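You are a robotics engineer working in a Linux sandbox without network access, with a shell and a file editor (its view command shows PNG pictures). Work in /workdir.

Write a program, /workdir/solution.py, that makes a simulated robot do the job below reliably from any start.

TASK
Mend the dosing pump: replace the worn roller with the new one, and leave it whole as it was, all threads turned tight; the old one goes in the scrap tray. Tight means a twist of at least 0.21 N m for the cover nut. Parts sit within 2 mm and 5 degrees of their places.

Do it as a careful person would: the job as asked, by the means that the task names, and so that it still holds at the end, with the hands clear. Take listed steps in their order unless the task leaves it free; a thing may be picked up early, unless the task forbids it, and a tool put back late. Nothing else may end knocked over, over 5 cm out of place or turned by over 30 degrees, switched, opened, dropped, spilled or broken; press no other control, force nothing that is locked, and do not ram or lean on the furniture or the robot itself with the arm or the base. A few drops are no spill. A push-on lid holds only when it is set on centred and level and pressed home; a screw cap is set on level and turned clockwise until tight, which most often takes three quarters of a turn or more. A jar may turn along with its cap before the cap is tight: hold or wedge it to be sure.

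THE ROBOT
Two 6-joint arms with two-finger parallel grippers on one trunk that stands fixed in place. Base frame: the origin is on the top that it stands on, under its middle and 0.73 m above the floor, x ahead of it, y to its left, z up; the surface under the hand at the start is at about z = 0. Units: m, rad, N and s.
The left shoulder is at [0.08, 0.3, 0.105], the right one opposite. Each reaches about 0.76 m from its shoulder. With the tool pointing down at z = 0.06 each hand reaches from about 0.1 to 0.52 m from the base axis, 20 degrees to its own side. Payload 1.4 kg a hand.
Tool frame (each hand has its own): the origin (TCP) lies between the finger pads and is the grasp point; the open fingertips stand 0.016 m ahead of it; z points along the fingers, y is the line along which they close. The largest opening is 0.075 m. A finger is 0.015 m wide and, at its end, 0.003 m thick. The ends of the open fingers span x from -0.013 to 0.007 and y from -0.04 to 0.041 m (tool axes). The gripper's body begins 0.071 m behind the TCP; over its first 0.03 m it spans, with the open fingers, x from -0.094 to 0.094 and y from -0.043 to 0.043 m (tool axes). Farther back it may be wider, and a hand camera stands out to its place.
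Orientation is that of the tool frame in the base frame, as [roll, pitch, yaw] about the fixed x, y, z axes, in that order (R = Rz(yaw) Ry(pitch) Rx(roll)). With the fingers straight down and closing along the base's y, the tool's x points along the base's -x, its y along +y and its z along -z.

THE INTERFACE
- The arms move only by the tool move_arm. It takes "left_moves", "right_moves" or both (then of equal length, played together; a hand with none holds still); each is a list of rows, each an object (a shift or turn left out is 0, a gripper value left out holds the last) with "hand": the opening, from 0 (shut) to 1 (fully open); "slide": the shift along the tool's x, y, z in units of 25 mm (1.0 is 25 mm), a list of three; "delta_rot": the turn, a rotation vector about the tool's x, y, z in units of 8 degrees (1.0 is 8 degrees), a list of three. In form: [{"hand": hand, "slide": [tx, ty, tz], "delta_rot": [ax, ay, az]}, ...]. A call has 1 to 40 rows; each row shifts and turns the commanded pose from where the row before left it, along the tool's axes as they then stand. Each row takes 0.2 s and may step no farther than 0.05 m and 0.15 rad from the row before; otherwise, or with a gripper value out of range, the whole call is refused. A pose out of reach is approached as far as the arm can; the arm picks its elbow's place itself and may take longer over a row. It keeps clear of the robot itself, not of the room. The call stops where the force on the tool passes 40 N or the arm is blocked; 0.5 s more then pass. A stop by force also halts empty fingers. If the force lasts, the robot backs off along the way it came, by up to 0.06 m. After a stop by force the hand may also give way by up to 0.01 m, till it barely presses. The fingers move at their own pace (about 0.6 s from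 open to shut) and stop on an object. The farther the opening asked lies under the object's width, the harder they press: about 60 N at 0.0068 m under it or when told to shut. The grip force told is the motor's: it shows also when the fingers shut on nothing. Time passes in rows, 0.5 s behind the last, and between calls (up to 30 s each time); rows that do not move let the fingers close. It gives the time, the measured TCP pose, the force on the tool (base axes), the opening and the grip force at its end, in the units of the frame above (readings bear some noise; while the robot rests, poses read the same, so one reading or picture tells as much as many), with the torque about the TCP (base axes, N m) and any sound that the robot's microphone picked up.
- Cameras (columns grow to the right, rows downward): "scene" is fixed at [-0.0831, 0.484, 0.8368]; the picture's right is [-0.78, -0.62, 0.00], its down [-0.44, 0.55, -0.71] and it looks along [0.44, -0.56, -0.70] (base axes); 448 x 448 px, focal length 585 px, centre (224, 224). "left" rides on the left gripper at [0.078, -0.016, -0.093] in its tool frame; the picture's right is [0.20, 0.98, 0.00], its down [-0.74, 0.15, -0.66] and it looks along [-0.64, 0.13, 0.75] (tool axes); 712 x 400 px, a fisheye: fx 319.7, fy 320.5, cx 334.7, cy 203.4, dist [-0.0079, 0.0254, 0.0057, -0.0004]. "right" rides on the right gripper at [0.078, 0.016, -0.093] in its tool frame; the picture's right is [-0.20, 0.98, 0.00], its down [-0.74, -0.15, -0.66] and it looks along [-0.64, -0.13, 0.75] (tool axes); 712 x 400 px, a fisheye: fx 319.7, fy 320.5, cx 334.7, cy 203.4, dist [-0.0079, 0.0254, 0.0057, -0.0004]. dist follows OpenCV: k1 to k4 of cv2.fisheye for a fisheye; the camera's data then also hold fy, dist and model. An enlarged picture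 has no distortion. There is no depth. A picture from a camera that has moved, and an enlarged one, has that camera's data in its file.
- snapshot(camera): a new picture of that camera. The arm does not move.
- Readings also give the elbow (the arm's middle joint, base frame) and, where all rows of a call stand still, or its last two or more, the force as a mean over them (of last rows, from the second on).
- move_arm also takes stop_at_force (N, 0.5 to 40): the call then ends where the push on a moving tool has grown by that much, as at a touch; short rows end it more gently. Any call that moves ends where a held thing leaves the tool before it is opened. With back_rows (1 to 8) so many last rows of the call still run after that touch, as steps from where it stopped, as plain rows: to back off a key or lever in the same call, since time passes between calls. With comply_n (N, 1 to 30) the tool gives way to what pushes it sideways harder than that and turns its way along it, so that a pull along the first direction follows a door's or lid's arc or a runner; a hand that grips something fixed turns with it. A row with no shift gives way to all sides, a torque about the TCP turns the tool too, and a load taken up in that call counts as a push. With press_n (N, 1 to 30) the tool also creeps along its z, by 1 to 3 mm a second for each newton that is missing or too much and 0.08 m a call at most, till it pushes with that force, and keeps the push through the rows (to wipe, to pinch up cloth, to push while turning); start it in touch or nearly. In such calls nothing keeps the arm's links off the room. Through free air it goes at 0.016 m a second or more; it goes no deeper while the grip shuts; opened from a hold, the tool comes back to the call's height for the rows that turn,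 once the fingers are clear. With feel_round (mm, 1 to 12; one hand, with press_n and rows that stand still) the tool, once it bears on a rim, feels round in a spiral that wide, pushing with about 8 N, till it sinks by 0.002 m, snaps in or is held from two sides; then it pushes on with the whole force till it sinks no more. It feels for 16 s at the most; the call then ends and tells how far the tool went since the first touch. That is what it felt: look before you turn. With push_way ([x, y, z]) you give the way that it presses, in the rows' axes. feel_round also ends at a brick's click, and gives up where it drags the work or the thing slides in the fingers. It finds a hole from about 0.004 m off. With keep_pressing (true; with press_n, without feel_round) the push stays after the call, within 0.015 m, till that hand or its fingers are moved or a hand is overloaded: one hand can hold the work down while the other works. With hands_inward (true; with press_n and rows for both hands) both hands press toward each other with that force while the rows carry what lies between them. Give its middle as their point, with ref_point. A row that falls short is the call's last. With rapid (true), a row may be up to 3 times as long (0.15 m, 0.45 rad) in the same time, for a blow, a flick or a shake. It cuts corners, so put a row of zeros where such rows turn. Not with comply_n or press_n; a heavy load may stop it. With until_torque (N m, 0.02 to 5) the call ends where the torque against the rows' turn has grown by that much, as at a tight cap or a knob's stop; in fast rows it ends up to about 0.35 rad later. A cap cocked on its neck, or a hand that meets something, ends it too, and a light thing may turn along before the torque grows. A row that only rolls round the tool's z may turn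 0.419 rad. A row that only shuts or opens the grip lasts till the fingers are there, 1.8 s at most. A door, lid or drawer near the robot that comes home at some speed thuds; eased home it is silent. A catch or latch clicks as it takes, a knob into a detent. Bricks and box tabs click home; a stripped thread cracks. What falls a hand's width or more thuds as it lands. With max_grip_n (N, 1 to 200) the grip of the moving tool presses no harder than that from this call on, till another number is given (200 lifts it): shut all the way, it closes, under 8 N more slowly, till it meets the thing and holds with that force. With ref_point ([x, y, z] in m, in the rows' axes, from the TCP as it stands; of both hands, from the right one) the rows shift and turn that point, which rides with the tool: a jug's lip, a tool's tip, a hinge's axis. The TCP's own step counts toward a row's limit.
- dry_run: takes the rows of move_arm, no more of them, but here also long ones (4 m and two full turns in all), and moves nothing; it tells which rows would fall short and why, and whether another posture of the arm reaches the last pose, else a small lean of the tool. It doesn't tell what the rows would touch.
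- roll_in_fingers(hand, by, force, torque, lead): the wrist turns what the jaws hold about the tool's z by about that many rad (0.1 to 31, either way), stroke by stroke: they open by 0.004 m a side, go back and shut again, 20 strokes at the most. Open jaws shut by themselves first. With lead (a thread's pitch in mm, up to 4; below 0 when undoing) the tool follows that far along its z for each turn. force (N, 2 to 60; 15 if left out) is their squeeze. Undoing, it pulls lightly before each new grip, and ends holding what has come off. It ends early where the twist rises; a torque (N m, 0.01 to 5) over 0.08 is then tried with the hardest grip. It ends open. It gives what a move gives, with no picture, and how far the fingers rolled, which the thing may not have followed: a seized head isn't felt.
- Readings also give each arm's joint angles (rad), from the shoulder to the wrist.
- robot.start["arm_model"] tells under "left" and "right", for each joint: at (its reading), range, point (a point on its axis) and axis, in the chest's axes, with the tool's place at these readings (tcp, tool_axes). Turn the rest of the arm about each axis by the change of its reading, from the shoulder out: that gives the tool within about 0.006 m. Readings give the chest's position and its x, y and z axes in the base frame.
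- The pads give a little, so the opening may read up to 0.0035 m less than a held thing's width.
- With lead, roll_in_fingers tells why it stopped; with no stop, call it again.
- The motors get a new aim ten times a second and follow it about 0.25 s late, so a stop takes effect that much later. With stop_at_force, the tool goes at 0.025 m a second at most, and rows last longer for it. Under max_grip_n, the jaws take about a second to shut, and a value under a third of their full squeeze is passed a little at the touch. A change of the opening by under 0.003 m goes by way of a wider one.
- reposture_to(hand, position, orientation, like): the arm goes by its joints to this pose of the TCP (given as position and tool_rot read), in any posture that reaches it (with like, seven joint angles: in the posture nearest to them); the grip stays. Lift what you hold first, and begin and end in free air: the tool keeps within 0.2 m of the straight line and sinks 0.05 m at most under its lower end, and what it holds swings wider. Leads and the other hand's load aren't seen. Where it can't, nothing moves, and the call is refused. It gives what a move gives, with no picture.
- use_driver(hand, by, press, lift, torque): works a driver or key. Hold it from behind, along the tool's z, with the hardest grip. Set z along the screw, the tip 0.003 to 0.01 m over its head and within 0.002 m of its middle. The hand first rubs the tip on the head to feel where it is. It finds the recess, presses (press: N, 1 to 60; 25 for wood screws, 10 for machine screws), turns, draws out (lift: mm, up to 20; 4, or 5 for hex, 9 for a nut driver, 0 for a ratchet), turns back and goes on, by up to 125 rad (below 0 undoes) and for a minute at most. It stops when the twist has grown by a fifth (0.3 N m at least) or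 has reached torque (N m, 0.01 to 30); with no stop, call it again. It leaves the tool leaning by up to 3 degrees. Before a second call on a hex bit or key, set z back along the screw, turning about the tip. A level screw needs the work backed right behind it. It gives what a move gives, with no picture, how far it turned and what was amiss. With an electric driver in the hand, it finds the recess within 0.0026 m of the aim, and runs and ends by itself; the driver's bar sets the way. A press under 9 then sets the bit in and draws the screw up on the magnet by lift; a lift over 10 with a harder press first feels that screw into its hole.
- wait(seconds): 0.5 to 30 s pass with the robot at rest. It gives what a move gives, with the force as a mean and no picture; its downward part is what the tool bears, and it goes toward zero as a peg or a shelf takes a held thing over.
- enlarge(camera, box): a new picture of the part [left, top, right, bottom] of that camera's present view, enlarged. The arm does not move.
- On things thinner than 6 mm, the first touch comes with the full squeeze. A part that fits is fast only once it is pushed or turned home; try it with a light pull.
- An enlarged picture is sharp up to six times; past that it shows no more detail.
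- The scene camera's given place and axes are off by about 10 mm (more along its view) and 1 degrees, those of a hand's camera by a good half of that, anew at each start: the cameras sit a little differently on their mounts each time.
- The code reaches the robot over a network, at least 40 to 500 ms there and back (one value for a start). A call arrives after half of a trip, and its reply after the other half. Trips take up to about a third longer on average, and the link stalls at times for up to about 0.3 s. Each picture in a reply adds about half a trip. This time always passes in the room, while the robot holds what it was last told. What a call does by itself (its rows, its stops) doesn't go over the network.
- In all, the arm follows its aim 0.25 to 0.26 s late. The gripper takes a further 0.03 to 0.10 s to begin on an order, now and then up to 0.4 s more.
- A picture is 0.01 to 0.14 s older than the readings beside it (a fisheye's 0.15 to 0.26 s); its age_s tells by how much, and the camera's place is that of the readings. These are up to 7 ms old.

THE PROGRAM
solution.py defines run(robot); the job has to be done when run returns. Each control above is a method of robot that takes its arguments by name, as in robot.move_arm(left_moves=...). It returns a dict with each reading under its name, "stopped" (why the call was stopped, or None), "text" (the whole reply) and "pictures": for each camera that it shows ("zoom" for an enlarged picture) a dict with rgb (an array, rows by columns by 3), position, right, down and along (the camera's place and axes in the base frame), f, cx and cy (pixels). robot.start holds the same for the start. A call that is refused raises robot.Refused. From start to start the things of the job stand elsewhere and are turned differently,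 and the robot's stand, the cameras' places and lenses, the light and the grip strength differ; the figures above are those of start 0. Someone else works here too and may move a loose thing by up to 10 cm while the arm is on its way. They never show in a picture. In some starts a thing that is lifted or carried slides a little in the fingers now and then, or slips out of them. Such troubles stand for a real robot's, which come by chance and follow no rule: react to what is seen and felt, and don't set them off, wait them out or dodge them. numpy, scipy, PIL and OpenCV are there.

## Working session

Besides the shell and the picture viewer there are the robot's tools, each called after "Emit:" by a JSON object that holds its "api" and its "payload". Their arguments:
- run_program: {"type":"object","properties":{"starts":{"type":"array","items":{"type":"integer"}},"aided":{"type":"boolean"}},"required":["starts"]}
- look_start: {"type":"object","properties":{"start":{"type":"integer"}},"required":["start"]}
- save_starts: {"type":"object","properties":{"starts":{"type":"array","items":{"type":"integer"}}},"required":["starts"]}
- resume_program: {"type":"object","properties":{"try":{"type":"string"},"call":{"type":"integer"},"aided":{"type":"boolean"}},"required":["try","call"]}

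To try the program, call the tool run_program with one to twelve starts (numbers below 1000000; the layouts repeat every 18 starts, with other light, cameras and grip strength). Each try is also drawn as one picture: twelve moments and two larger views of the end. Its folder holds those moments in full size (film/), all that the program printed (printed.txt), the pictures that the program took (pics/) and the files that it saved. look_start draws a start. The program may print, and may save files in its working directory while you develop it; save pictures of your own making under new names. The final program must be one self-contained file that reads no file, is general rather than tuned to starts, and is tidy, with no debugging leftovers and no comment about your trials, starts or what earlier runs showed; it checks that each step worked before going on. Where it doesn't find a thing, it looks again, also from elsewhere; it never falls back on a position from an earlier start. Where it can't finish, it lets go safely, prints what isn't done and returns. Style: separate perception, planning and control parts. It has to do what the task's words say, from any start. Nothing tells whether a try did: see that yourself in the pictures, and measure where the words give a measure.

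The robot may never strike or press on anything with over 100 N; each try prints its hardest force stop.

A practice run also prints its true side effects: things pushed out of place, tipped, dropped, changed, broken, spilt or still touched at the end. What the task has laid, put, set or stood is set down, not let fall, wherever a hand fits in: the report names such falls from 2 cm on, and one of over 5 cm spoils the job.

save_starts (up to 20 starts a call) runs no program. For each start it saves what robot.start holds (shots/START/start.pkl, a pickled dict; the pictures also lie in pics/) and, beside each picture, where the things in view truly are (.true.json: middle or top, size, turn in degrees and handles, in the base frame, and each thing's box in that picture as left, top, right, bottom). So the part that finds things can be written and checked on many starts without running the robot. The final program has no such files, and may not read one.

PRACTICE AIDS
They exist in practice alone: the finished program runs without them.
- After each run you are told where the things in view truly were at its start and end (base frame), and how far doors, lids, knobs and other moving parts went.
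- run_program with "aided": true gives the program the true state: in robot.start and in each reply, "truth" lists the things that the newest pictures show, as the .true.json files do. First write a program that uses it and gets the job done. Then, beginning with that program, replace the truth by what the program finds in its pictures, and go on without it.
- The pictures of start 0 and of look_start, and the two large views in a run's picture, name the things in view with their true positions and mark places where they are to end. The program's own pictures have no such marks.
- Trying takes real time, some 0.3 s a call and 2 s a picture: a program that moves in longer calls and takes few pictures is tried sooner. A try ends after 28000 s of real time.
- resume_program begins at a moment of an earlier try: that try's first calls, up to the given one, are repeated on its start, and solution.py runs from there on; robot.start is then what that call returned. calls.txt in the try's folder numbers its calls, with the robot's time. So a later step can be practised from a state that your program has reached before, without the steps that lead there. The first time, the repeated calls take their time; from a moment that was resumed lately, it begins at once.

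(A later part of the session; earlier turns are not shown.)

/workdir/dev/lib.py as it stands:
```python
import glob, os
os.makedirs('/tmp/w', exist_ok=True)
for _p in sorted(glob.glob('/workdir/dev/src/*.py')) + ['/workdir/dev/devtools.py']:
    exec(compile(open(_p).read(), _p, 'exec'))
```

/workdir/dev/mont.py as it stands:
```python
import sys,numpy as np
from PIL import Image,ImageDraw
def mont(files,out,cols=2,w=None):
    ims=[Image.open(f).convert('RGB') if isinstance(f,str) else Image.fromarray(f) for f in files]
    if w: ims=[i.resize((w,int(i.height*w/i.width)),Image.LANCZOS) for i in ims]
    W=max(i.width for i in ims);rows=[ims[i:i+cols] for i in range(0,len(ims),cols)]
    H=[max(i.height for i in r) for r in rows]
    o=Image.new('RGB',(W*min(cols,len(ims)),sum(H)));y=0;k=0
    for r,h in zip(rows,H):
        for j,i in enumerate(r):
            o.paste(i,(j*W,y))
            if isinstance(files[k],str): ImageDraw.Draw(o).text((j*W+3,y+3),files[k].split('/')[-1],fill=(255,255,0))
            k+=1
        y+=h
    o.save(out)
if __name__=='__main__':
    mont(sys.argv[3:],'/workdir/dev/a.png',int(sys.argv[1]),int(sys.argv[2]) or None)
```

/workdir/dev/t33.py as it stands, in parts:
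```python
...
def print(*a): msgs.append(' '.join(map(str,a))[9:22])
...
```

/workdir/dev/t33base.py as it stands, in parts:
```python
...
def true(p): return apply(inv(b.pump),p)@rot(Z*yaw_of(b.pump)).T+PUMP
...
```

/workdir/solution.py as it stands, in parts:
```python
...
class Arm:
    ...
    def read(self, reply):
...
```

Emit:
{"api": "run_program", "payload": {"starts": [64,65,66,67,68,69,70,71,72,73,74,75]}}

```text
start 64: the program ran to its end; ended at 873 s after 476 calls; force stops 0; side effects: none; picture: runs/032_start64/film.png
truly, at the start (base frame, m): roller middle [0.343, -0.229, 0.012], turned 93.0 degrees; roller middle [0.295, -0.127, 0.061], turned -90.0 degrees; roller middle [0.295, -0.093, 0.061], turned -90.0 degrees; rotor disc middle [0.285, -0.11, 0.082], turned -90.0 degrees; pump cover middle [0.285, -0.11, 0.077], turned -90.0 degrees; cover nut middle [0.285, -0.11, 0.117], turned -90.0 degrees; worn roller middle [0.265, -0.11, 0.061], turned -90.0 degrees; scrap top [0.256, 0.074, 0.004], turned -63.0 degrees; dye vial middle [0.418, 0.29, 0.031], turned -90.0 degrees; swing arm middle [0.355, 0.4, 0.12], turned to 0.0 degrees (shut 0.0, open 90.0); waste cup middle [0.415, 0.22, 0.028], turned -90.0 degrees; plate cover middle [0.315, 0.302, 0.011], turned -90.0 degrees; assay plate middle [0.305, 0.215, 0.009], turned -90.0 degrees; plate gripper middle [0.185, 0.285, 0.062], turned 90.0 degrees; pump leaflet middle [0.549, -0.095, 0.133], turned -85.0 degrees; deck leaflet middle [0.544, 0.532, 0.133], turned -90.0 degrees
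truly, at the end (base frame, m): roller middle [0.265, -0.11, 0.061], turned 78.0 degrees; roller middle [0.295, -0.127, 0.061], turned -90.0 degrees; roller middle [0.295, -0.093, 0.061], turned -90.0 degrees; rotor disc middle [0.285, -0.11, 0.082], turned -90.0 degrees; pump cover middle [0.285, -0.11, 0.077], turned 46.0 degrees; cover nut middle [0.285, -0.11, 0.117], turned 154.0 degrees; worn roller middle [0.234, 0.069, 0.016], turned -35.0 degrees; scrap top [0.256, 0.074, 0.004], turned -63.0 degrees; dye vial middle [0.418, 0.29, 0.031], turned -90.0 degrees; swing arm middle [0.355, 0.4, 0.12], turned to 0.0 degrees (shut 0.0, open 90.0); waste cup middle [0.415, 0.22, 0.028], turned -90.0 degrees; plate cover middle [0.315, 0.302, 0.011], turned -90.0 degrees; assay plate middle [0.305, 0.215, 0.009], turned -90.0 degrees; plate gripper middle [0.185, 0.285, 0.062], turned 90.0 degrees; deck leaflet middle [0.544, 0.532, 0.133], turned -90.0 degrees; scrap tray middle [0.256, 0.074, 0.014], turned -63.0 degrees
truly, parts that move: swing arm turns from 0 (shut) to 90 (open) degrees: 0 at the start, 0 to 0 on the way, 0 at the end
Setback: there is no clear way for the hand.
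Setback: there is no clear way for the hand.
The cover nut is down and held a twist of 0.53 N m.
The pump is mended.

start 65: the program ran to its end; ended at 820 s after 447 calls; force stops 0; side effects: none; picture: runs/032_start65/film.png
truly, at the start (base frame, m): roller middle [0.357, 0.082, 0.012], turned 41.0 degrees; roller middle [0.295, -0.043, 0.061], turned -90.0 degrees; rotor disc middle [0.285, -0.06, 0.082], turned -90.0 degrees; pump cover middle [0.285, -0.06, 0.077], turned -90.0 degrees; cover nut middle [0.285, -0.06, 0.117], turned -90.0 degrees; worn roller middle [0.265, -0.06, 0.061], turned -90.0 degrees; scrap top [0.147, 0.11, 0.004], turned -102.0 degrees; waste cup middle [0.415, 0.27, 0.028], turned -90.0 degrees; dye vial middle [0.418, 0.34, 0.031], turned -90.0 degrees; assay plate middle [0.305, 0.265, 0.009], turned -90.0 degrees; plate cover middle [0.315, 0.352, 0.011], turned -90.0 degrees; swing arm middle [0.355, 0.45, 0.12], turned to 0.0 degrees (shut 0.0, open 90.0); plate gripper middle [0.185, 0.335, 0.062], turned 90.0 degrees; pump leaflet middle [0.516, -0.108, 0.133], turned -92.0 degrees; deck leaflet middle [0.544, 0.582, 0.133], turned -90.0 degrees; scrap tray middle [0.147, 0.11, 0.014], turned -102.0 degrees
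truly, at the end (base frame, m): roller middle [0.265, -0.06, 0.061], turned -19.0 degrees; roller middle [0.295, -0.077, 0.061], turned -90.0 degrees; roller middle [0.295, -0.043, 0.061], turned -90.0 degrees; rotor disc middle [0.285, -0.06, 0.082], turned -90.0 degrees; pump cover middle [0.285, -0.06, 0.077], turned -90.0 degrees; cover nut middle [0.285, -0.06, 0.117], turned 152.0 degrees; worn roller middle [0.146, 0.1, 0.016], turned -11.0 degrees; scrap top [0.147, 0.11, 0.004], turned -102.0 degrees; waste cup middle [0.415, 0.27, 0.028], turned -90.0 degrees; dye vial middle [0.418, 0.34, 0.031], turned -90.0 degrees; assay plate middle [0.305, 0.265, 0.009], turned -90.0 degrees; plate cover middle [0.315, 0.352, 0.011], turned -90.0 degrees; swing arm middle [0.355, 0.45, 0.12], turned to 0.0 degrees (shut 0.0, open 90.0); plate gripper middle [0.185, 0.335, 0.062], turned 90.0 degrees; pump leaflet middle [0.516, -0.108, 0.133], turned -92.0 degrees; deck leaflet middle [0.544, 0.582, 0.133], turned -90.0 degrees
truly, parts that move: swing arm turns from 0 (shut) to 90 (open) degrees: 0 at the start, 0 to 0 on the way, 0 at the end
The cover nut is down and held a twist of 0.49 N m.
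The pump is mended.

start 66: the program ran to its end; ended at 886 s after 489 calls; force stops 0; side effects: none; picture: runs/032_start66/film.png
truly, at the start (base frame, m): roller middle [0.335, 0.071, 0.012], turned -64.0 degrees; roller middle [0.345, -0.077, 0.061], turned -90.0 degrees; rotor disc middle [0.335, -0.06, 0.082], turned -90.0 degrees; pump cover middle [0.335, -0.06, 0.077], turned -90.0 degrees; cover nut middle [0.335, -0.06, 0.117], turned -90.0 degrees; worn roller middle [0.315, -0.06, 0.061], turned -90.0 degrees; scrap top [0.17, -0.061, 0.004], turned 36.0 degrees; waste cup middle [0.465, 0.27, 0.028], turned -90.0 degrees; assay plate middle [0.355, 0.265, 0.009], turned -90.0 degrees; dye vial middle [0.468, 0.34, 0.031], turned -90.0 degrees; plate cover middle [0.365, 0.352, 0.011], turned -90.0 degrees; swing arm middle [0.405, 0.45, 0.12], turned to 0.0 degrees (shut 0.0, open 90.0); plate gripper middle [0.235, 0.335, 0.062], turned 90.0 degrees; pump leaflet middle [0.561, -0.106, 0.133], turned -93.0 degrees; deck leaflet middle [0.594, 0.582, 0.133], turned -90.0 degrees; scrap tray middle [0.17, -0.061, 0.014], turned 36.0 degrees
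truly, at the end (base frame, m): roller middle [0.315, -0.06, 0.061], turned -113.0 degrees; roller middle [0.345, -0.077, 0.061], turned -90.0 degrees; roller middle [0.345, -0.043, 0.061], turned -90.0 degrees; rotor disc middle [0.334, -0.06, 0.082], turned -90.0 degrees; pump cover middle [0.336, -0.06, 0.077], turned -90.0 degrees; cover nut middle [0.335, -0.06, 0.117], turned -148.0 degrees; worn roller middle [0.176, -0.058, 0.016], turned -23.0 degrees; scrap top [0.171, -0.061, 0.004], turned 36.0 degrees; waste cup middle [0.465, 0.27, 0.028], turned -90.0 degrees; assay plate middle [0.355, 0.265, 0.009], turned -90.0 degrees; dye vial middle [0.468, 0.34, 0.031], turned -90.0 degrees; plate cover middle [0.365, 0.352, 0.011], turned -90.0 degrees; swing arm middle [0.405, 0.45, 0.12], turned to 0.0 degrees (shut 0.0, open 90.0); plate gripper middle [0.235, 0.335, 0.062], turned 90.0 degrees; scrap tray middle [0.171, -0.061, 0.014], turned 36.0 degrees; pump leaflet middle [0.561, -0.106, 0.133], turned -93.0 degrees
truly, parts that move: swing arm turns from 0 (shut) to 90 (open) degrees: 0 at the start, 0 to 0 on the way, 0 at the end
The cover nut is down and held a twist of 0.54 N m.
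The pump is mended.

start 67: the program ran to its end; ended at 1063 s after 556 calls; force stops 0; side effects: none; picture: runs/032_start67/film.png
truly, at the start (base frame, m): roller middle [0.345, -0.185, 0.012], turned -131.0 degrees; roller middle [0.345, -0.077, 0.061], turned -90.0 degrees; roller middle [0.345, -0.043, 0.061], turned -90.0 degrees; rotor disc middle [0.335, -0.06, 0.082], turned -90.0 degrees; pump cover middle [0.335, -0.06, 0.077], turned -90.0 degrees; cover nut middle [0.335, -0.06, 0.117], turned -90.0 degrees; worn roller middle [0.315, -0.06, 0.061], turned -90.0 degrees; scrap top [0.23, 0.129, 0.004], turned 177.0 degrees; waste cup middle [0.465, 0.27, 0.028], turned -90.0 degrees; assay plate middle [0.355, 0.265, 0.009], turned -90.0 degrees; dye vial middle [0.468, 0.34, 0.031], turned -90.0 degrees; plate cover middle [0.365, 0.352, 0.011], turned -90.0 degrees; swing arm middle [0.405, 0.45, 0.12], turned to 0.0 degrees (shut 0.0, open 90.0); plate gripper middle [0.235, 0.335, 0.062], turned 90.0 degrees; scrap tray middle [0.23, 0.129, 0.014], turned 177.0 degrees; pump leaflet middle [0.569, -0.047, 0.133], turned -74.0 degrees
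truly, at the end (base frame, m): roller middle [0.315, -0.06, 0.061], turned -145.0 degrees; roller middle [0.345, -0.077, 0.061], turned -90.0 degrees; roller middle [0.345, -0.043, 0.061], turned -90.0 degrees; rotor disc middle [0.335, -0.06, 0.082], turned -90.0 degrees; pump cover middle [0.335, -0.06, 0.077], turned -92.0 degrees; cover nut middle [0.335, -0.06, 0.117], turned -72.0 degrees; worn roller middle [0.232, 0.108, 0.016], turned -32.0 degrees; scrap top [0.23, 0.129, 0.004], turned 177.0 degrees; waste cup middle [0.465, 0.27, 0.028], turned -90.0 degrees; assay plate middle [0.355, 0.265, 0.009], turned -90.0 degrees; dye vial middle [0.468, 0.34, 0.031], turned -90.0 degrees; plate cover middle [0.365, 0.352, 0.011], turned -90.0 degrees; swing arm middle [0.405, 0.45, 0.12], turned to 0.0 degrees (shut 0.0, open 90.0); plate gripper middle [0.235, 0.335, 0.062], turned 90.0 degrees; scrap tray middle [0.23, 0.129, 0.014], turned 177.0 degrees; deck leaflet middle [0.594, 0.582, 0.133], turned -90.0 degrees
truly, parts that move: swing arm turns from 0 (shut) to 90 (open) degrees: 0 at the start, 0 to 0 on the way, 0 at the end
Setback: the cover slipped out of the fingers.
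The cover nut is down and held a twist of 0.47 N m.
The pump is mended.

start 68: the program ran to its end; ended at 954 s after 508 calls; force stops 0; side effects: none; picture: runs/032_start68/film.png
truly, at the start (base frame, m): roller middle [0.227, -0.06, 0.012], turned -123.0 degrees; roller middle [0.345, -0.077, 0.061], turned -90.0 degrees; rotor disc middle [0.335, -0.06, 0.082], turned -90.0 degrees; pump cover middle [0.335, -0.06, 0.077], turned -90.0 degrees; cover nut middle [0.335, -0.06, 0.117], turned -90.0 degrees; scrap top [0.2, 0.102, 0.004], turned 166.0 degrees; waste cup middle [0.465, 0.27, 0.028], turned -90.0 degrees; assay plate middle [0.355, 0.265, 0.009], turned -90.0 degrees; dye vial middle [0.468, 0.34, 0.031], turned -90.0 degrees; plate cover middle [0.365, 0.352, 0.011], turned -90.0 degrees; swing arm middle [0.405, 0.45, 0.12], turned to 0.0 degrees (shut 0.0, open 90.0); plate gripper middle [0.235, 0.335, 0.062], turned 90.0 degrees; pump leaflet middle [0.561, -0.203, 0.133], turned -90.0 degrees; scrap tray middle [0.2, 0.102, 0.014], turned 166.0 degrees; deck leaflet middle [0.594, 0.582, 0.133], turned -90.0 degrees
truly, at the end (base frame, m): roller middle [0.315, -0.06, 0.061], turned 163.0 degrees; roller middle [0.345, -0.077, 0.061], turned -90.0 degrees; rotor disc middle [0.335, -0.06, 0.082], turned -89.0 degrees; pump cover middle [0.335, -0.06, 0.077], turned -90.0 degrees; cover nut middle [0.335, -0.06, 0.117], turned -154.0 degrees; worn roller middle [0.194, 0.081, 0.016], turned -14.0 degrees; scrap top [0.2, 0.102, 0.004], turned 166.0 degrees; waste cup middle [0.465, 0.27, 0.028], turned -90.0 degrees; assay plate middle [0.355, 0.265, 0.009], turned -90.0 degrees; dye vial middle [0.468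, 0.34, 0.031], turned -90.0 degrees; plate cover middle [0.365, 0.352, 0.011], turned -90.0 degrees; swing arm middle [0.405, 0.45, 0.12], turned to 0.0 degrees (shut 0.0, open 90.0); plate gripper middle [0.235, 0.335, 0.062], turned 90.0 degrees; pump leaflet middle [0.561, -0.203, 0.133], turned -90.0 degrees; scrap tray middle [0.2, 0.102, 0.014], turned 166.0 degrees; deck leaflet middle [0.594, 0.582, 0.133], turned -90.0 degrees
truly, parts that move: swing arm turns from 0 (shut) to 90 (open) degrees: 0 at the start, 0 to 0 on the way, 0 at the end
The cover nut is down and held a twist of 0.46 N m.
The pump is mended.

start 69: the program ran to its end; ended at 819 s after 494 calls; force stops 0; side effects: none; picture: runs/032_start69/film.png
truly, at the start (base frame, m): roller middle [0.194, -0.103, 0.012], turned -25.0 degrees; roller middle [0.345, -0.077, 0.061], turned -90.0 degrees; rotor disc middle [0.335, -0.06, 0.082], turned -90.0 degrees; pump cover middle [0.335, -0.06, 0.077], turned -90.0 degrees; cover nut middle [0.335, -0.06, 0.117], turned -90.0 degrees; worn roller middle [0.315, -0.06, 0.061], turned -90.0 degrees; scrap top [0.356, 0.143, 0.004], turned 24.0 degrees; assay plate middle [0.355, 0.265, 0.009], turned -90.0 degrees; waste cup middle [0.465, 0.27, 0.028], turned -90.0 degrees; dye vial middle [0.468, 0.34, 0.031], turned -90.0 degrees; plate cover middle [0.365, 0.352, 0.011], turned -90.0 degrees; swing arm middle [0.405, 0.45, 0.12], turned to 0.0 degrees (shut 0.0, open 90.0); plate gripper middle [0.235, 0.335, 0.062], turned 90.0 degrees; scrap tray middle [0.356, 0.143, 0.014], turned 24.0 degrees; pump leaflet middle [0.565, -0.007, 0.133], turned -94.0 degrees; deck leaflet middle [0.594, 0.582,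 0.133], turned -90.0 degrees
truly, at the end (base frame, m): roller middle [0.315, -0.06, 0.061], turned -84.0 degrees; roller middle [0.345, -0.077, 0.061], turned -90.0 degrees; rotor disc middle [0.335, -0.06, 0.082], turned -90.0 degrees; pump cover middle [0.335, -0.06, 0.077], turned -90.0 degrees; cover nut middle [0.335, -0.06, 0.117], turned 165.0 degrees; worn roller middle [0.365, 0.139, 0.016], turned -33.0 degrees; scrap top [0.356, 0.143, 0.004], turned 24.0 degrees; assay plate middle [0.355, 0.265, 0.009], turned -90.0 degrees; waste cup middle [0.465, 0.27, 0.028], turned -90.0 degrees; dye vial middle [0.468, 0.34, 0.031], turned -90.0 degrees; plate cover middle [0.365, 0.352, 0.011], turned -90.0 degrees; swing arm middle [0.405, 0.45, 0.12], turned to 0.0 degrees (shut 0.0, open 90.0); plate gripper middle [0.235, 0.335, 0.062], turned 90.0 degrees; scrap tray middle [0.356, 0.143, 0.014], turned 24.0 degrees; pump leaflet middle [0.565, -0.007, 0.133], turned -94.0 degrees; deck leaflet middle [0.594, 0.582, 0.133], turned -90.0 degrees
truly, parts that move: swing arm turns from 0 (shut) to 90 (open) degrees: 0 at the start, 0 to 0 on the way, 0 at the end
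The cover nut is down and held a twist of 0.50 N m.
The pump is mended.

start 70: the program ran to its end; ended at 1013 s after 519 calls; force stops 0; side effects: none; picture: runs/032_start70/film.png
truly, at the start (base frame, m): roller middle [0.215, 0.082, 0.012], turned -96.0 degrees; roller middle [0.345, -0.077, 0.061], turned -90.0 degrees; rotor disc middle [0.335, -0.06, 0.082], turned -90.0 degrees; pump cover middle [0.335, -0.06, 0.077], turned -90.0 degrees; cover nut middle [0.335, -0.06, 0.117], turned -90.0 degrees; worn roller middle [0.315, -0.06, 0.061], turned -90.0 degrees; scrap top [0.326, 0.104, 0.004], turned -55.0 degrees; assay plate middle [0.355, 0.265, 0.009], turned -90.0 degrees; waste cup middle [0.465, 0.27, 0.028], turned -90.0 degrees; dye vial middle [0.468, 0.34, 0.031], turned -90.0 degrees; plate cover middle [0.365, 0.352, 0.011], turned -90.0 degrees; swing arm middle [0.405, 0.45, 0.12], turned to 0.0 degrees (shut 0.0, open 90.0); plate gripper middle [0.235, 0.335, 0.062], turned 90.0 degrees; scrap tray middle [0.326, 0.104, 0.014], turned -55.0 degrees; pump leaflet middle [0.579, -0.04, 0.133], turned -82.0 degrees; deck leaflet middle [0.594, 0.582, 0.133], turned -90.0 degrees
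truly, at the end (base frame, m): roller middle [0.315, -0.06, 0.061], turned -156.0 degrees; roller middle [0.345, -0.077, 0.061], turned -90.0 degrees; roller middle [0.345, -0.043, 0.061], turned -90.0 degrees; rotor disc middle [0.335, -0.06, 0.082], turned -90.0 degrees; pump cover middle [0.336, -0.06, 0.077], turned -90.0 degrees; cover nut middle [0.335, -0.06, 0.117], turned -161.0 degrees; worn roller middle [0.309, 0.093, 0.016], turned -42.0 degrees; scrap top [0.326, 0.104, 0.004], turned -55.0 degrees; assay plate middle [0.355, 0.265, 0.009], turned -90.0 degrees; waste cup middle [0.465, 0.27, 0.028], turned -90.0 degrees; dye vial middle [0.468, 0.34, 0.031], turned -90.0 degrees; plate cover middle [0.365, 0.352, 0.011], turned -90.0 degrees; swing arm middle [0.405, 0.45, 0.12], turned to 0.0 degrees (shut 0.0, open 90.0); plate gripper middle [0.235, 0.335, 0.062], turned 90.0 degrees; scrap tray middle [0.326, 0.104, 0.014], turned -55.0 degrees; deck leaflet middle [0.594, 0.582, 0.133], turned -90.0 degrees
truly, parts that move: swing arm turns from 0 (shut) to 90 (open) degrees: 0 at the start, 0 to 0 on the way, 0 at the end
The cover nut is down and held a twist of 0.49 N m.
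The pump is mended.

start 71: the program ran to its end; ended at 832 s after 507 calls; force stops 0; side effects: none; picture: runs/032_start71/film.png
truly, at the start (base frame, m): roller middle [0.425, -0.001, 0.012], turned -103.0 degrees; roller middle [0.345, -0.077, 0.061], turned -90.0 degrees; roller middle [0.345, -0.043, 0.061], turned -90.0 degrees; rotor disc middle [0.335, -0.06, 0.082], turned -90.0 degrees; pump cover middle [0.335, -0.06, 0.077], turned -90.0 degrees; cover nut middle [0.335, -0.06, 0.117], turned -90.0 degrees; worn roller middle [0.315, -0.06, 0.061], turned -90.0 degrees; scrap top [0.316, 0.108, 0.004], turned -98.0 degrees; assay plate middle [0.355, 0.265, 0.009], turned -90.0 degrees; waste cup middle [0.465, 0.27, 0.028], turned -90.0 degrees; dye vial middle [0.468, 0.34, 0.031], turned -90.0 degrees; plate cover middle [0.365, 0.352, 0.011], turned -90.0 degrees; swing arm middle [0.405, 0.45, 0.12], turned to 0.0 degrees (shut 0.0, open 90.0); plate gripper middle [0.235, 0.335, 0.062], turned 90.0 degrees; scrap tray middle [0.316, 0.108, 0.014], turned -98.0 degrees; pump leaflet middle [0.568, -0.009, 0.133], turned -86.0 degrees
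truly, at the end (base frame, m): roller middle [0.315, -0.06, 0.061], turned -102.0 degrees; roller middle [0.345, -0.077, 0.061], turned -90.0 degrees; roller middle [0.345, -0.043, 0.061], turned -90.0 degrees; rotor disc middle [0.335, -0.06, 0.082], turned -90.0 degrees; pump cover middle [0.335, -0.06, 0.077], turned -90.0 degrees; cover nut middle [0.335, -0.06, 0.117], turned -147.0 degrees; worn roller middle [0.317, 0.111, 0.016], turned -37.0 degrees; scrap top [0.316, 0.108, 0.004], turned -98.0 degrees; assay plate middle [0.355, 0.265, 0.009], turned -90.0 degrees; waste cup middle [0.465, 0.27, 0.028], turned -90.0 degrees; dye vial middle [0.468, 0.34, 0.031], turned -90.0 degrees; plate cover middle [0.365, 0.352, 0.011], turned -90.0 degrees; swing arm middle [0.405, 0.45, 0.12], turned to 0.0 degrees (shut 0.0, open 90.0); plate gripper middle [0.235, 0.335, 0.062], turned 90.0 degrees; scrap tray middle [0.316, 0.108, 0.014], turned -98.0 degrees; deck leaflet middle [0.594, 0.582, 0.133], turned -90.0 degrees
truly, parts that move: swing arm turns from 0 (shut) to 90 (open) degrees: 0 at the start, 0 to 0 on the way, 0 at the end
The cover nut is down and held a twist of 0.54 N m.
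The pump is mended.

start 72: the program ran to its end; ended at 843 s after 508 calls; force stops 0; side effects: none; picture: runs/032_start72/film.png
truly, at the start (base frame, m): roller middle [0.248, 0.052, 0.012], turned 102.0 degrees; roller middle [0.345, -0.077, 0.061], turned -90.0 degrees; roller middle [0.345, -0.043, 0.061], turned -90.0 degrees; rotor disc middle [0.335, -0.06, 0.082], turned -90.0 degrees; pump cover middle [0.335, -0.06, 0.077], turned -90.0 degrees; cover nut middle [0.335, -0.06, 0.117], turned -90.0 degrees; worn roller middle [0.315, -0.06, 0.061], turned -90.0 degrees; scrap top [0.362, 0.103, 0.004], turned -97.0 degrees; waste cup middle [0.465, 0.27, 0.028], turned -90.0 degrees; assay plate middle [0.355, 0.265, 0.009], turned -90.0 degrees; dye vial middle [0.468, 0.34, 0.031], turned -90.0 degrees; plate cover middle [0.365, 0.352, 0.011], turned -90.0 degrees; swing arm middle [0.405, 0.45, 0.12], turned to 0.0 degrees (shut 0.0, open 90.0); plate gripper middle [0.235, 0.335, 0.062], turned 90.0 degrees; pump leaflet middle [0.568, -0.167, 0.133], turned -85.0 degrees; scrap tray middle [0.362, 0.103, 0.014], turned -97.0 degrees
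truly, at the end (base frame, m): roller middle [0.315, -0.06, 0.061], turned 45.0 degrees; roller middle [0.345, -0.077, 0.061], turned -90.0 degrees; roller middle [0.345, -0.043, 0.061], turned -90.0 degrees; rotor disc middle [0.335, -0.06, 0.082], turned -90.0 degrees; pump cover middle [0.335, -0.06, 0.077], turned -90.0 degrees; cover nut middle [0.335, -0.06, 0.117], turned -140.0 degrees; worn roller middle [0.363, 0.11, 0.016], turned -39.0 degrees; scrap top [0.362, 0.103, 0.004], turned -97.0 degrees; waste cup middle [0.465, 0.27, 0.028], turned -90.0 degrees; assay plate middle [0.355, 0.265, 0.009], turned -90.0 degrees; dye vial middle [0.468, 0.34, 0.031], turned -90.0 degrees; plate cover middle [0.365, 0.352, 0.011], turned -90.0 degrees; swing arm middle [0.405, 0.45, 0.12], turned to 0.0 degrees (shut 0.0, open 90.0); plate gripper middle [0.235, 0.335, 0.062], turned 90.0 degrees; scrap tray middle [0.362, 0.103, 0.014], turned -97.0 degrees; pump leaflet middle [0.568, -0.167, 0.133], turned -85.0 degrees
truly, parts that move: swing arm turns from 0 (shut) to 90 (open) degrees: 0 at the start, 0 to 0 on the way, 0 at the end
The cover nut is down and held a twist of 0.56 N m.
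The pump is mended.

start 73: the program ran to its end; ended at 868 s after 541 calls; force stops 0; side effects: none; picture: runs/032_start73/film.png
truly, at the start (base frame, m): roller middle [0.421, -0.074, 0.012], turned -43.0 degrees; roller middle [0.345, -0.077, 0.061], turned -90.0 degrees; roller middle [0.345, -0.043, 0.061], turned -90.0 degrees; rotor disc middle [0.335, -0.06, 0.082], turned -90.0 degrees; pump cover middle [0.335, -0.06, 0.077], turned -90.0 degrees; cover nut middle [0.335, -0.06, 0.117], turned -90.0 degrees; worn roller middle [0.315, -0.06, 0.061], turned -90.0 degrees; scrap top [0.378, 0.1, 0.004], turned -88.0 degrees; waste cup middle [0.465, 0.27, 0.028], turned -90.0 degrees; assay plate middle [0.355, 0.265, 0.009], turned -90.0 degrees; dye vial middle [0.468, 0.34, 0.031], turned -90.0 degrees; plate cover middle [0.365, 0.352, 0.011], turned -90.0 degrees; swing arm middle [0.405, 0.45, 0.12], turned to 0.0 degrees (shut 0.0, open 90.0); plate gripper middle [0.235, 0.335, 0.062], turned 90.0 degrees; scrap tray middle [0.378, 0.1, 0.014], turned -88.0 degrees; pump leaflet middle [0.556, 0.017, 0.133], turned -89.0 degrees
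truly, at the end (base frame, m): roller middle [0.315, -0.06, 0.061], turned -40.0 degrees; roller middle [0.345, -0.077, 0.061], turned -90.0 degrees; roller middle [0.345, -0.043, 0.061], turned -90.0 degrees; rotor disc middle [0.335, -0.06, 0.082], turned -90.0 degrees; pump cover middle [0.335, -0.06, 0.077], turned -90.0 degrees; cover nut middle [0.335, -0.06, 0.117], turned -76.0 degrees; worn roller middle [0.352, 0.107, 0.016], turned -65.0 degrees; scrap top [0.378, 0.1, 0.004], turned -88.0 degrees; waste cup middle [0.465, 0.27, 0.028], turned -90.0 degrees; assay plate middle [0.355, 0.265, 0.009], turned -90.0 degrees; dye vial middle [0.468, 0.34, 0.031], turned -90.0 degrees; plate cover middle [0.365, 0.352, 0.011], turned -90.0 degrees; swing arm middle [0.405, 0.45, 0.12], turned to 0.0 degrees (shut 0.0, open 90.0); plate gripper middle [0.235, 0.335, 0.062], turned 90.0 degrees; scrap tray middle [0.378, 0.1, 0.014], turned -88.0 degrees; pump leaflet middle [0.556, 0.017, 0.133], turned -89.0 degrees
truly, parts that move: swing arm turns from 0 (shut) to 90 (open) degrees: 0 at the start, 0 to 0 on the way, 0 at the end
The cover nut is down and held a twist of 0.52 N m.
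The pump is mended.

start 74: the program ran to its end; ended at 948 s after 445 calls; force stops 0; side effects: none; picture: runs/032_start74/film.png
truly, at the start (base frame, m): roller middle [0.333, -0.248, 0.012], turned 76.0 degrees; roller middle [0.295, -0.127, 0.061], turned -90.0 degrees; rotor disc middle [0.285, -0.11, 0.082], turned -90.0 degrees; pump cover middle [0.285, -0.11, 0.077], turned -90.0 degrees; cover nut middle [0.285, -0.11, 0.117], turned -90.0 degrees; worn roller middle [0.265, -0.11, 0.061], turned -90.0 degrees; scrap top [0.286, 0.081, 0.004], turned -124.0 degrees; dye vial middle [0.418, 0.29, 0.031], turned -90.0 degrees; swing arm middle [0.355, 0.4, 0.12], turned to 0.0 degrees (shut 0.0, open 90.0); waste cup middle [0.415, 0.22, 0.028], turned -90.0 degrees; plate cover middle [0.315, 0.302, 0.011], turned -90.0 degrees; assay plate middle [0.305, 0.215, 0.009], turned -90.0 degrees; plate gripper middle [0.185, 0.285, 0.062], turned 90.0 degrees; pump leaflet middle [0.509, -0.088, 0.133], turned -86.0 degrees; scrap tray middle [0.286, 0.081, 0.014], turned -124.0 degrees; deck leaflet middle [0.544, 0.532, 0.133], turned -90.0 degrees
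truly, at the end (base frame, m): roller middle [0.265, -0.11, 0.061], turned 64.0 degrees; roller middle [0.295, -0.127, 0.061], turned -90.0 degrees; rotor disc middle [0.285, -0.11, 0.082], turned -90.0 degrees; pump cover middle [0.285, -0.11, 0.077], turned -90.0 degrees; cover nut middle [0.285, -0.11, 0.117], turned 153.0 degrees; worn roller middle [0.281, 0.071, 0.016], turned -33.0 degrees; scrap top [0.286, 0.081, 0.004], turned -124.0 degrees; dye vial middle [0.418, 0.29, 0.031], turned -90.0 degrees; swing arm middle [0.355, 0.4, 0.12], turned to 0.0 degrees (shut 0.0, open 90.0); waste cup middle [0.415, 0.22, 0.028], turned -90.0 degrees; plate cover middle [0.315, 0.302, 0.011], turned -90.0 degrees; assay plate middle [0.305, 0.215, 0.009], turned -90.0 degrees; plate gripper middle [0.185, 0.285, 0.062], turned 90.0 degrees; scrap tray middle [0.286, 0.081, 0.014], turned -124.0 degrees; deck leaflet middle [0.544, 0.532, 0.133], turned -90.0 degrees; pump leaflet middle [0.509, -0.088, 0.133], turned -86.0 degrees
truly, parts that move: swing arm turns from 0 (shut) to 90 (open) degrees: 0 at the start, 0 to 0 on the way, 0 at the end
The cover nut is down and held a twist of 0.48 N m.
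The pump is mended.

start 75: the program ran to its end; ended at 791 s after 462 calls; force stops 0; side effects: none; picture: runs/032_start75/film.png
truly, at the start (base frame, m): roller middle [0.38, 0.0, 0.012], turned -35.0 degrees; roller middle [0.345, -0.127, 0.061], turned -90.0 degrees; rotor disc middle [0.335, -0.11, 0.082], turned -90.0 degrees; pump cover middle [0.335, -0.11, 0.077], turned -90.0 degrees; cover nut middle [0.335, -0.11, 0.117], turned -90.0 degrees; worn roller middle [0.315, -0.11, 0.061], turned -90.0 degrees; scrap top [0.138, 0.035, 0.004], turned -71.0 degrees; assay plate middle [0.355, 0.215, 0.009], turned -90.0 degrees; waste cup middle [0.465, 0.22, 0.028], turned -90.0 degrees; plate cover middle [0.365, 0.302, 0.011], turned -90.0 degrees; dye vial middle [0.468, 0.29, 0.031], turned -90.0 degrees; plate gripper middle [0.235, 0.285, 0.062], turned 90.0 degrees; swing arm middle [0.405, 0.4, 0.12], turned to 0.0 degrees (shut 0.0, open 90.0); pump leaflet middle [0.576, -0.09, 0.133], turned -96.0 degrees; scrap tray middle [0.138, 0.035, 0.014], turned -71.0 degrees; deck leaflet middle [0.594, 0.532, 0.133], turned -90.0 degrees
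truly, at the end (base frame, m): roller middle [0.315, -0.11, 0.061], turned -49.0 degrees; roller middle [0.345, -0.127, 0.061], turned -90.0 degrees; rotor disc middle [0.335, -0.11, 0.082], turned -90.0 degrees; pump cover middle [0.335, -0.11, 0.077], turned -89.0 degrees; cover nut middle [0.335, -0.11, 0.117], turned 142.0 degrees; worn roller middle [0.142, 0.039, 0.016], turned -10.0 degrees; scrap top [0.138, 0.035, 0.004], turned -71.0 degrees; assay plate middle [0.355, 0.215, 0.009], turned -90.0 degrees; waste cup middle [0.465, 0.22, 0.028], turned -90.0 degrees; plate cover middle [0.365, 0.302, 0.011], turned -90.0 degrees; dye vial middle [0.468, 0.29, 0.031], turned -90.0 degrees; plate gripper middle [0.235, 0.285, 0.062], turned 90.0 degrees; swing arm middle [0.405, 0.4, 0.12], turned to 0.0 degrees (shut 0.0, open 90.0); scrap tray middle [0.138, 0.035, 0.014], turned -71.0 degrees; pump leaflet middle [0.576, -0.09, 0.133], turned -96.0 degrees; deck leaflet middle [0.594, 0.532, 0.133], turned -90.0 degrees
truly, parts that move: swing arm turns from 0 (shut) to 90 (open) degrees: 0 at the start, 0 to 0 on the way, 0 at the end
Setback: the new roller is not where it was.
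The cover nut is down and held a twist of 0.48 N m.
The pump is mended.
```

```bash
cd /workdir; cmp solution.py dev/old/final_a.py && echo same; wc -l solution.py; python3 -c "import ast;ast.parse(open('solution.py').read());print('ok')"; grep -n "open(\|truth\|pickle\|imwrite\|np.save" solution.py; ls -d runs/032*; ls runs/032_start64; for s in 64 65 66 67 68 69 70 71 72 73 74 75; do echo "== $s"; cat runs/032_start$s/printed.txt; done
```

```text
same
1897 solution.py
ok
runs/032_start64
runs/032_start65
runs/032_start66
runs/032_start67
runs/032_start68
runs/032_start69
runs/032_start70
runs/032_start71
runs/032_start72
runs/032_start73
runs/032_start74
runs/032_start75
calls.txt
film
film.png
pics
printed.txt
solution.py
== 64
Setback: there is no clear way for the hand.
Setback: there is no clear way for the hand.
The cover nut is down and held a twist of 0.53 N m.
The pump is mended.
== 65
The cover nut is down and held a twist of 0.49 N m.
The pump is mended.
== 66
The cover nut is down and held a twist of 0.54 N m.
The pump is mended.
== 67
Setback: the cover slipped out of the fingers.
The cover nut is down and held a twist of 0.47 N m.
The pump is mended.
== 68
The cover nut is down and held a twist of 0.46 N m.
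The pump is mended.
== 69
The cover nut is down and held a twist of 0.50 N m.
The pump is mended.
== 70
The cover nut is down and held a twist of 0.49 N m.
The pump is mended.
== 71
The cover nut is down and held a twist of 0.54 N m.
The pump is mended.
== 72
The cover nut is down and held a twist of 0.56 N m.
The pump is mended.
== 73
The cover nut is down and held a twist of 0.52 N m.
The pump is mended.
== 74
The cover nut is down and held a twist of 0.48 N m.
The pump is mended.
== 75
Setback: the new roller is not where it was.
The cover nut is down and held a twist of 0.48 N m.
The pump is mended.
```

View /workdir/runs/032_start64/film.png

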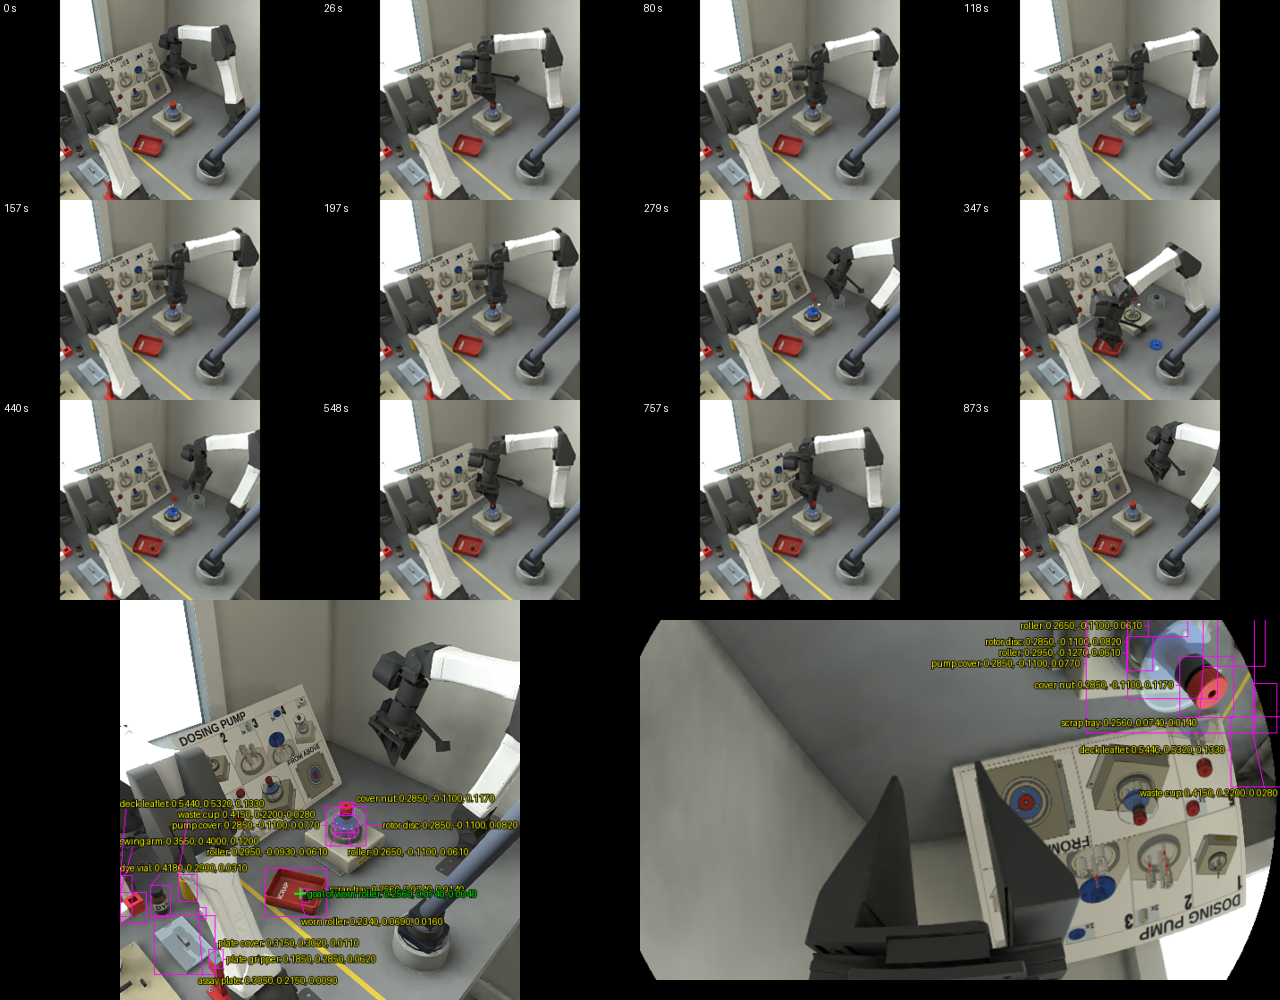

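View /workdir/runs/032_start67/film.png

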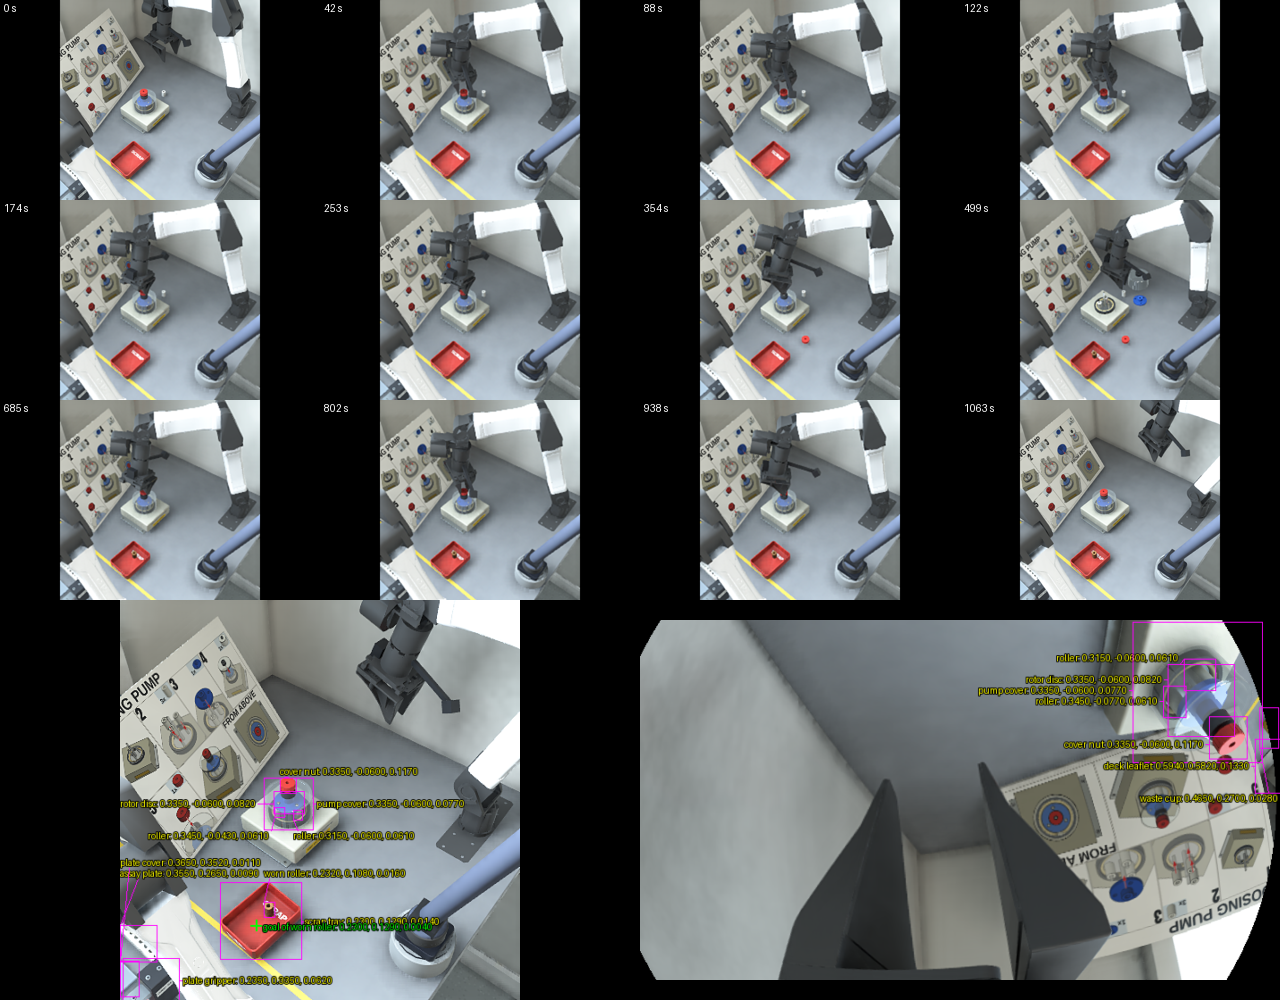

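```bash
cd /workdir; ls shots | head -30; f=$(ls shots/*/pics/*scene*.true.json | head -1); echo $f; python3 - <<'E'
import json,glob
f=sorted(glob.glob('/workdir/shots/*/pics/*scene*.true.json'))[0]
d=json.load(open(f))
items=d if isinstance(d,list) else d.get('things',d)
for t in (items if isinstance(items,list) else items.items()):
    s=json.dumps(t)
    if any(k in s for k in ('pump','roller','disc','nut')): print(s)
E
ls runs/032_start64/pics | grep -c png; ls runs/032_start64/pics | grep zoom | grep png | tr '\n' ' '; cat dev/t36.py
```

```text
0
1
10
11
12
13
14
15
16
17
2
3
4
5
6
7
8
9
shots/0/pics/000_scene.true.json
{"name": "roller", "centre": [0.248, 0.052, 0.012], "size": [0.016, 0.016, 0.024], "yaw": 102.0, "tilt": 0, "foot_top_z": [0.0, 0.024], "box": [240, 329, 250, 345]}
{"name": "roller", "centre": [0.345, -0.077, 0.061], "size": [0.016, 0.016, 0.024], "yaw": -90.0, "tilt": 0, "foot_top_z": [0.049, 0.073]}
{"name": "roller", "centre": [0.345, -0.043, 0.061], "size": [0.016, 0.016, 0.024], "yaw": -90.0, "tilt": 0, "foot_top_z": [0.049, 0.073], "box": [230, 254, 239, 265]}
{"name": "rotor disc", "centre": [0.335, -0.06, 0.082], "size": [0.055, 0.056, 0.018], "yaw": -90.0, "tilt": 0, "foot_top_z": [0.073, 0.091], "box": [229, 238, 261, 261]}
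{"name": "pump cover", "centre": [0.335, -0.06, 0.077], "size": [0.089, 0.089, 0.064], "yaw": -90.0, "tilt": 0, "foot_top_z": [0.045, 0.109], "box": [220, 223, 271, 279]}
{"name": "cover nut", "centre": [0.335, -0.06, 0.117], "size": [0.028, 0.028, 0.016], "yaw": -90.0, "tilt": 0, "foot_top_z": [0.109, 0.125], "box": [237, 223, 254, 239]}
{"name": "worn roller", "centre": [0.315, -0.06, 0.061], "size": [0.016, 0.016, 0.024], "yaw": -90.0, "tilt": 0, "foot_top_z": [0.049, 0.073], "box": [250, 257, 259, 267]}
{"name": "pump leaflet", "centre": [0.568, -0.167, 0.133], "size": [0.42, 0.193, 0.265], "yaw": -85.0, "tilt": 0, "foot_top_z": [0.0, 0.265], "box": [78, 31, 274, 275]}
67
002_zoom.png 005_zoom.png 009_zoom.png 012_zoom.png 014_zoom.png 018_zoom.png 020_zoom.png 113_zoom.png 117_zoom.png 125_zoom.png 128_zoom.png 130_zoom.png 134_zoom.png 137_zoom.png 144_zoom.png 146_zoom.png 149_zoom.png 151_zoom.png 157_zoom.png 160_zoom.png 167_zoom.png 169_zoom.png 172_zoom.png 174_zoom.png 179_zoom.png 182_zoom.png 185_zoom.png 192_zoom.png 194_zoom.png 197_zoom.png 201_zoom.png 206_zoom.png 209_zoom.png 214_zoom.png 221_zoom.png 224_zoom.png 227_zoom.png 230_zoom.png 234_zoom.png 236_zoom.png 241_zoom.png 244_zoom.png 250_zoom.png 255_zoom.png 258_zoom.png 265_zoom.png 270_zoom.png 277_zoom.png 280_zoom.png 283_zoom.png 289_zoom.png 293_zoom.png 297_zoom.png 304_zoom.png 310_zoom.png 314_zoom.png 317_zoom.png 323_zoom.png 326_zoom.png 330_zoom.png 336_zoom.png 340_zoom.png 342_zoom.png 522_zoom.png exec(open('/workdir/dev/lib.py').read())
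from mont import mont
C=load_calls('/workdir/runs/%s/calls.pkl'%sys.argv[1]); a,b=int(sys.argv[2]),int(sys.argv[3]); ims=[]
for n in range(a,b+1):
    if C[n][0]=='enlarge':
        im=np.ascontiguousarray(decoded(C[n][2])['pictures']['zoom']['rgb']); cv2.putText(im,str(n),(10,40),0,1.3,(255,255,0),3); ims.append(im)
mont(ims,'/workdir/dev/a.png',int(sys.argv[4]) if len(sys.argv)>4 else 5,int(sys.argv[5]) if len(sys.argv)>5 else 380)
```

```bash
cd /workdir; python3 - <<'E'
import cv2,numpy as np
names=['009','018','128','134','255','265','283','297','314','326','342','522']
ims=[]
for n in names:
    im=cv2.imread(f'runs/032_start64/pics/{n}_zoom.png')
    h,w=im.shape[:2]; s=400/max(h,w); im=cv2.resize(im,(int(w*s),int(h*s)),interpolation=cv2.INTER_AREA)
    c=np.zeros((400,400,3),np.uint8); c[:im.shape[0],:im.shape[1]]=im
    cv2.putText(c,n,(8,30),0,1,(0,255,255),2); ims.append(c)
cv2.imwrite('dev/cover64.png',np.vstack([np.hstack(ims[i:i+4]) for i in range(0,12,4)]))
E
```

```text
(no output)
```

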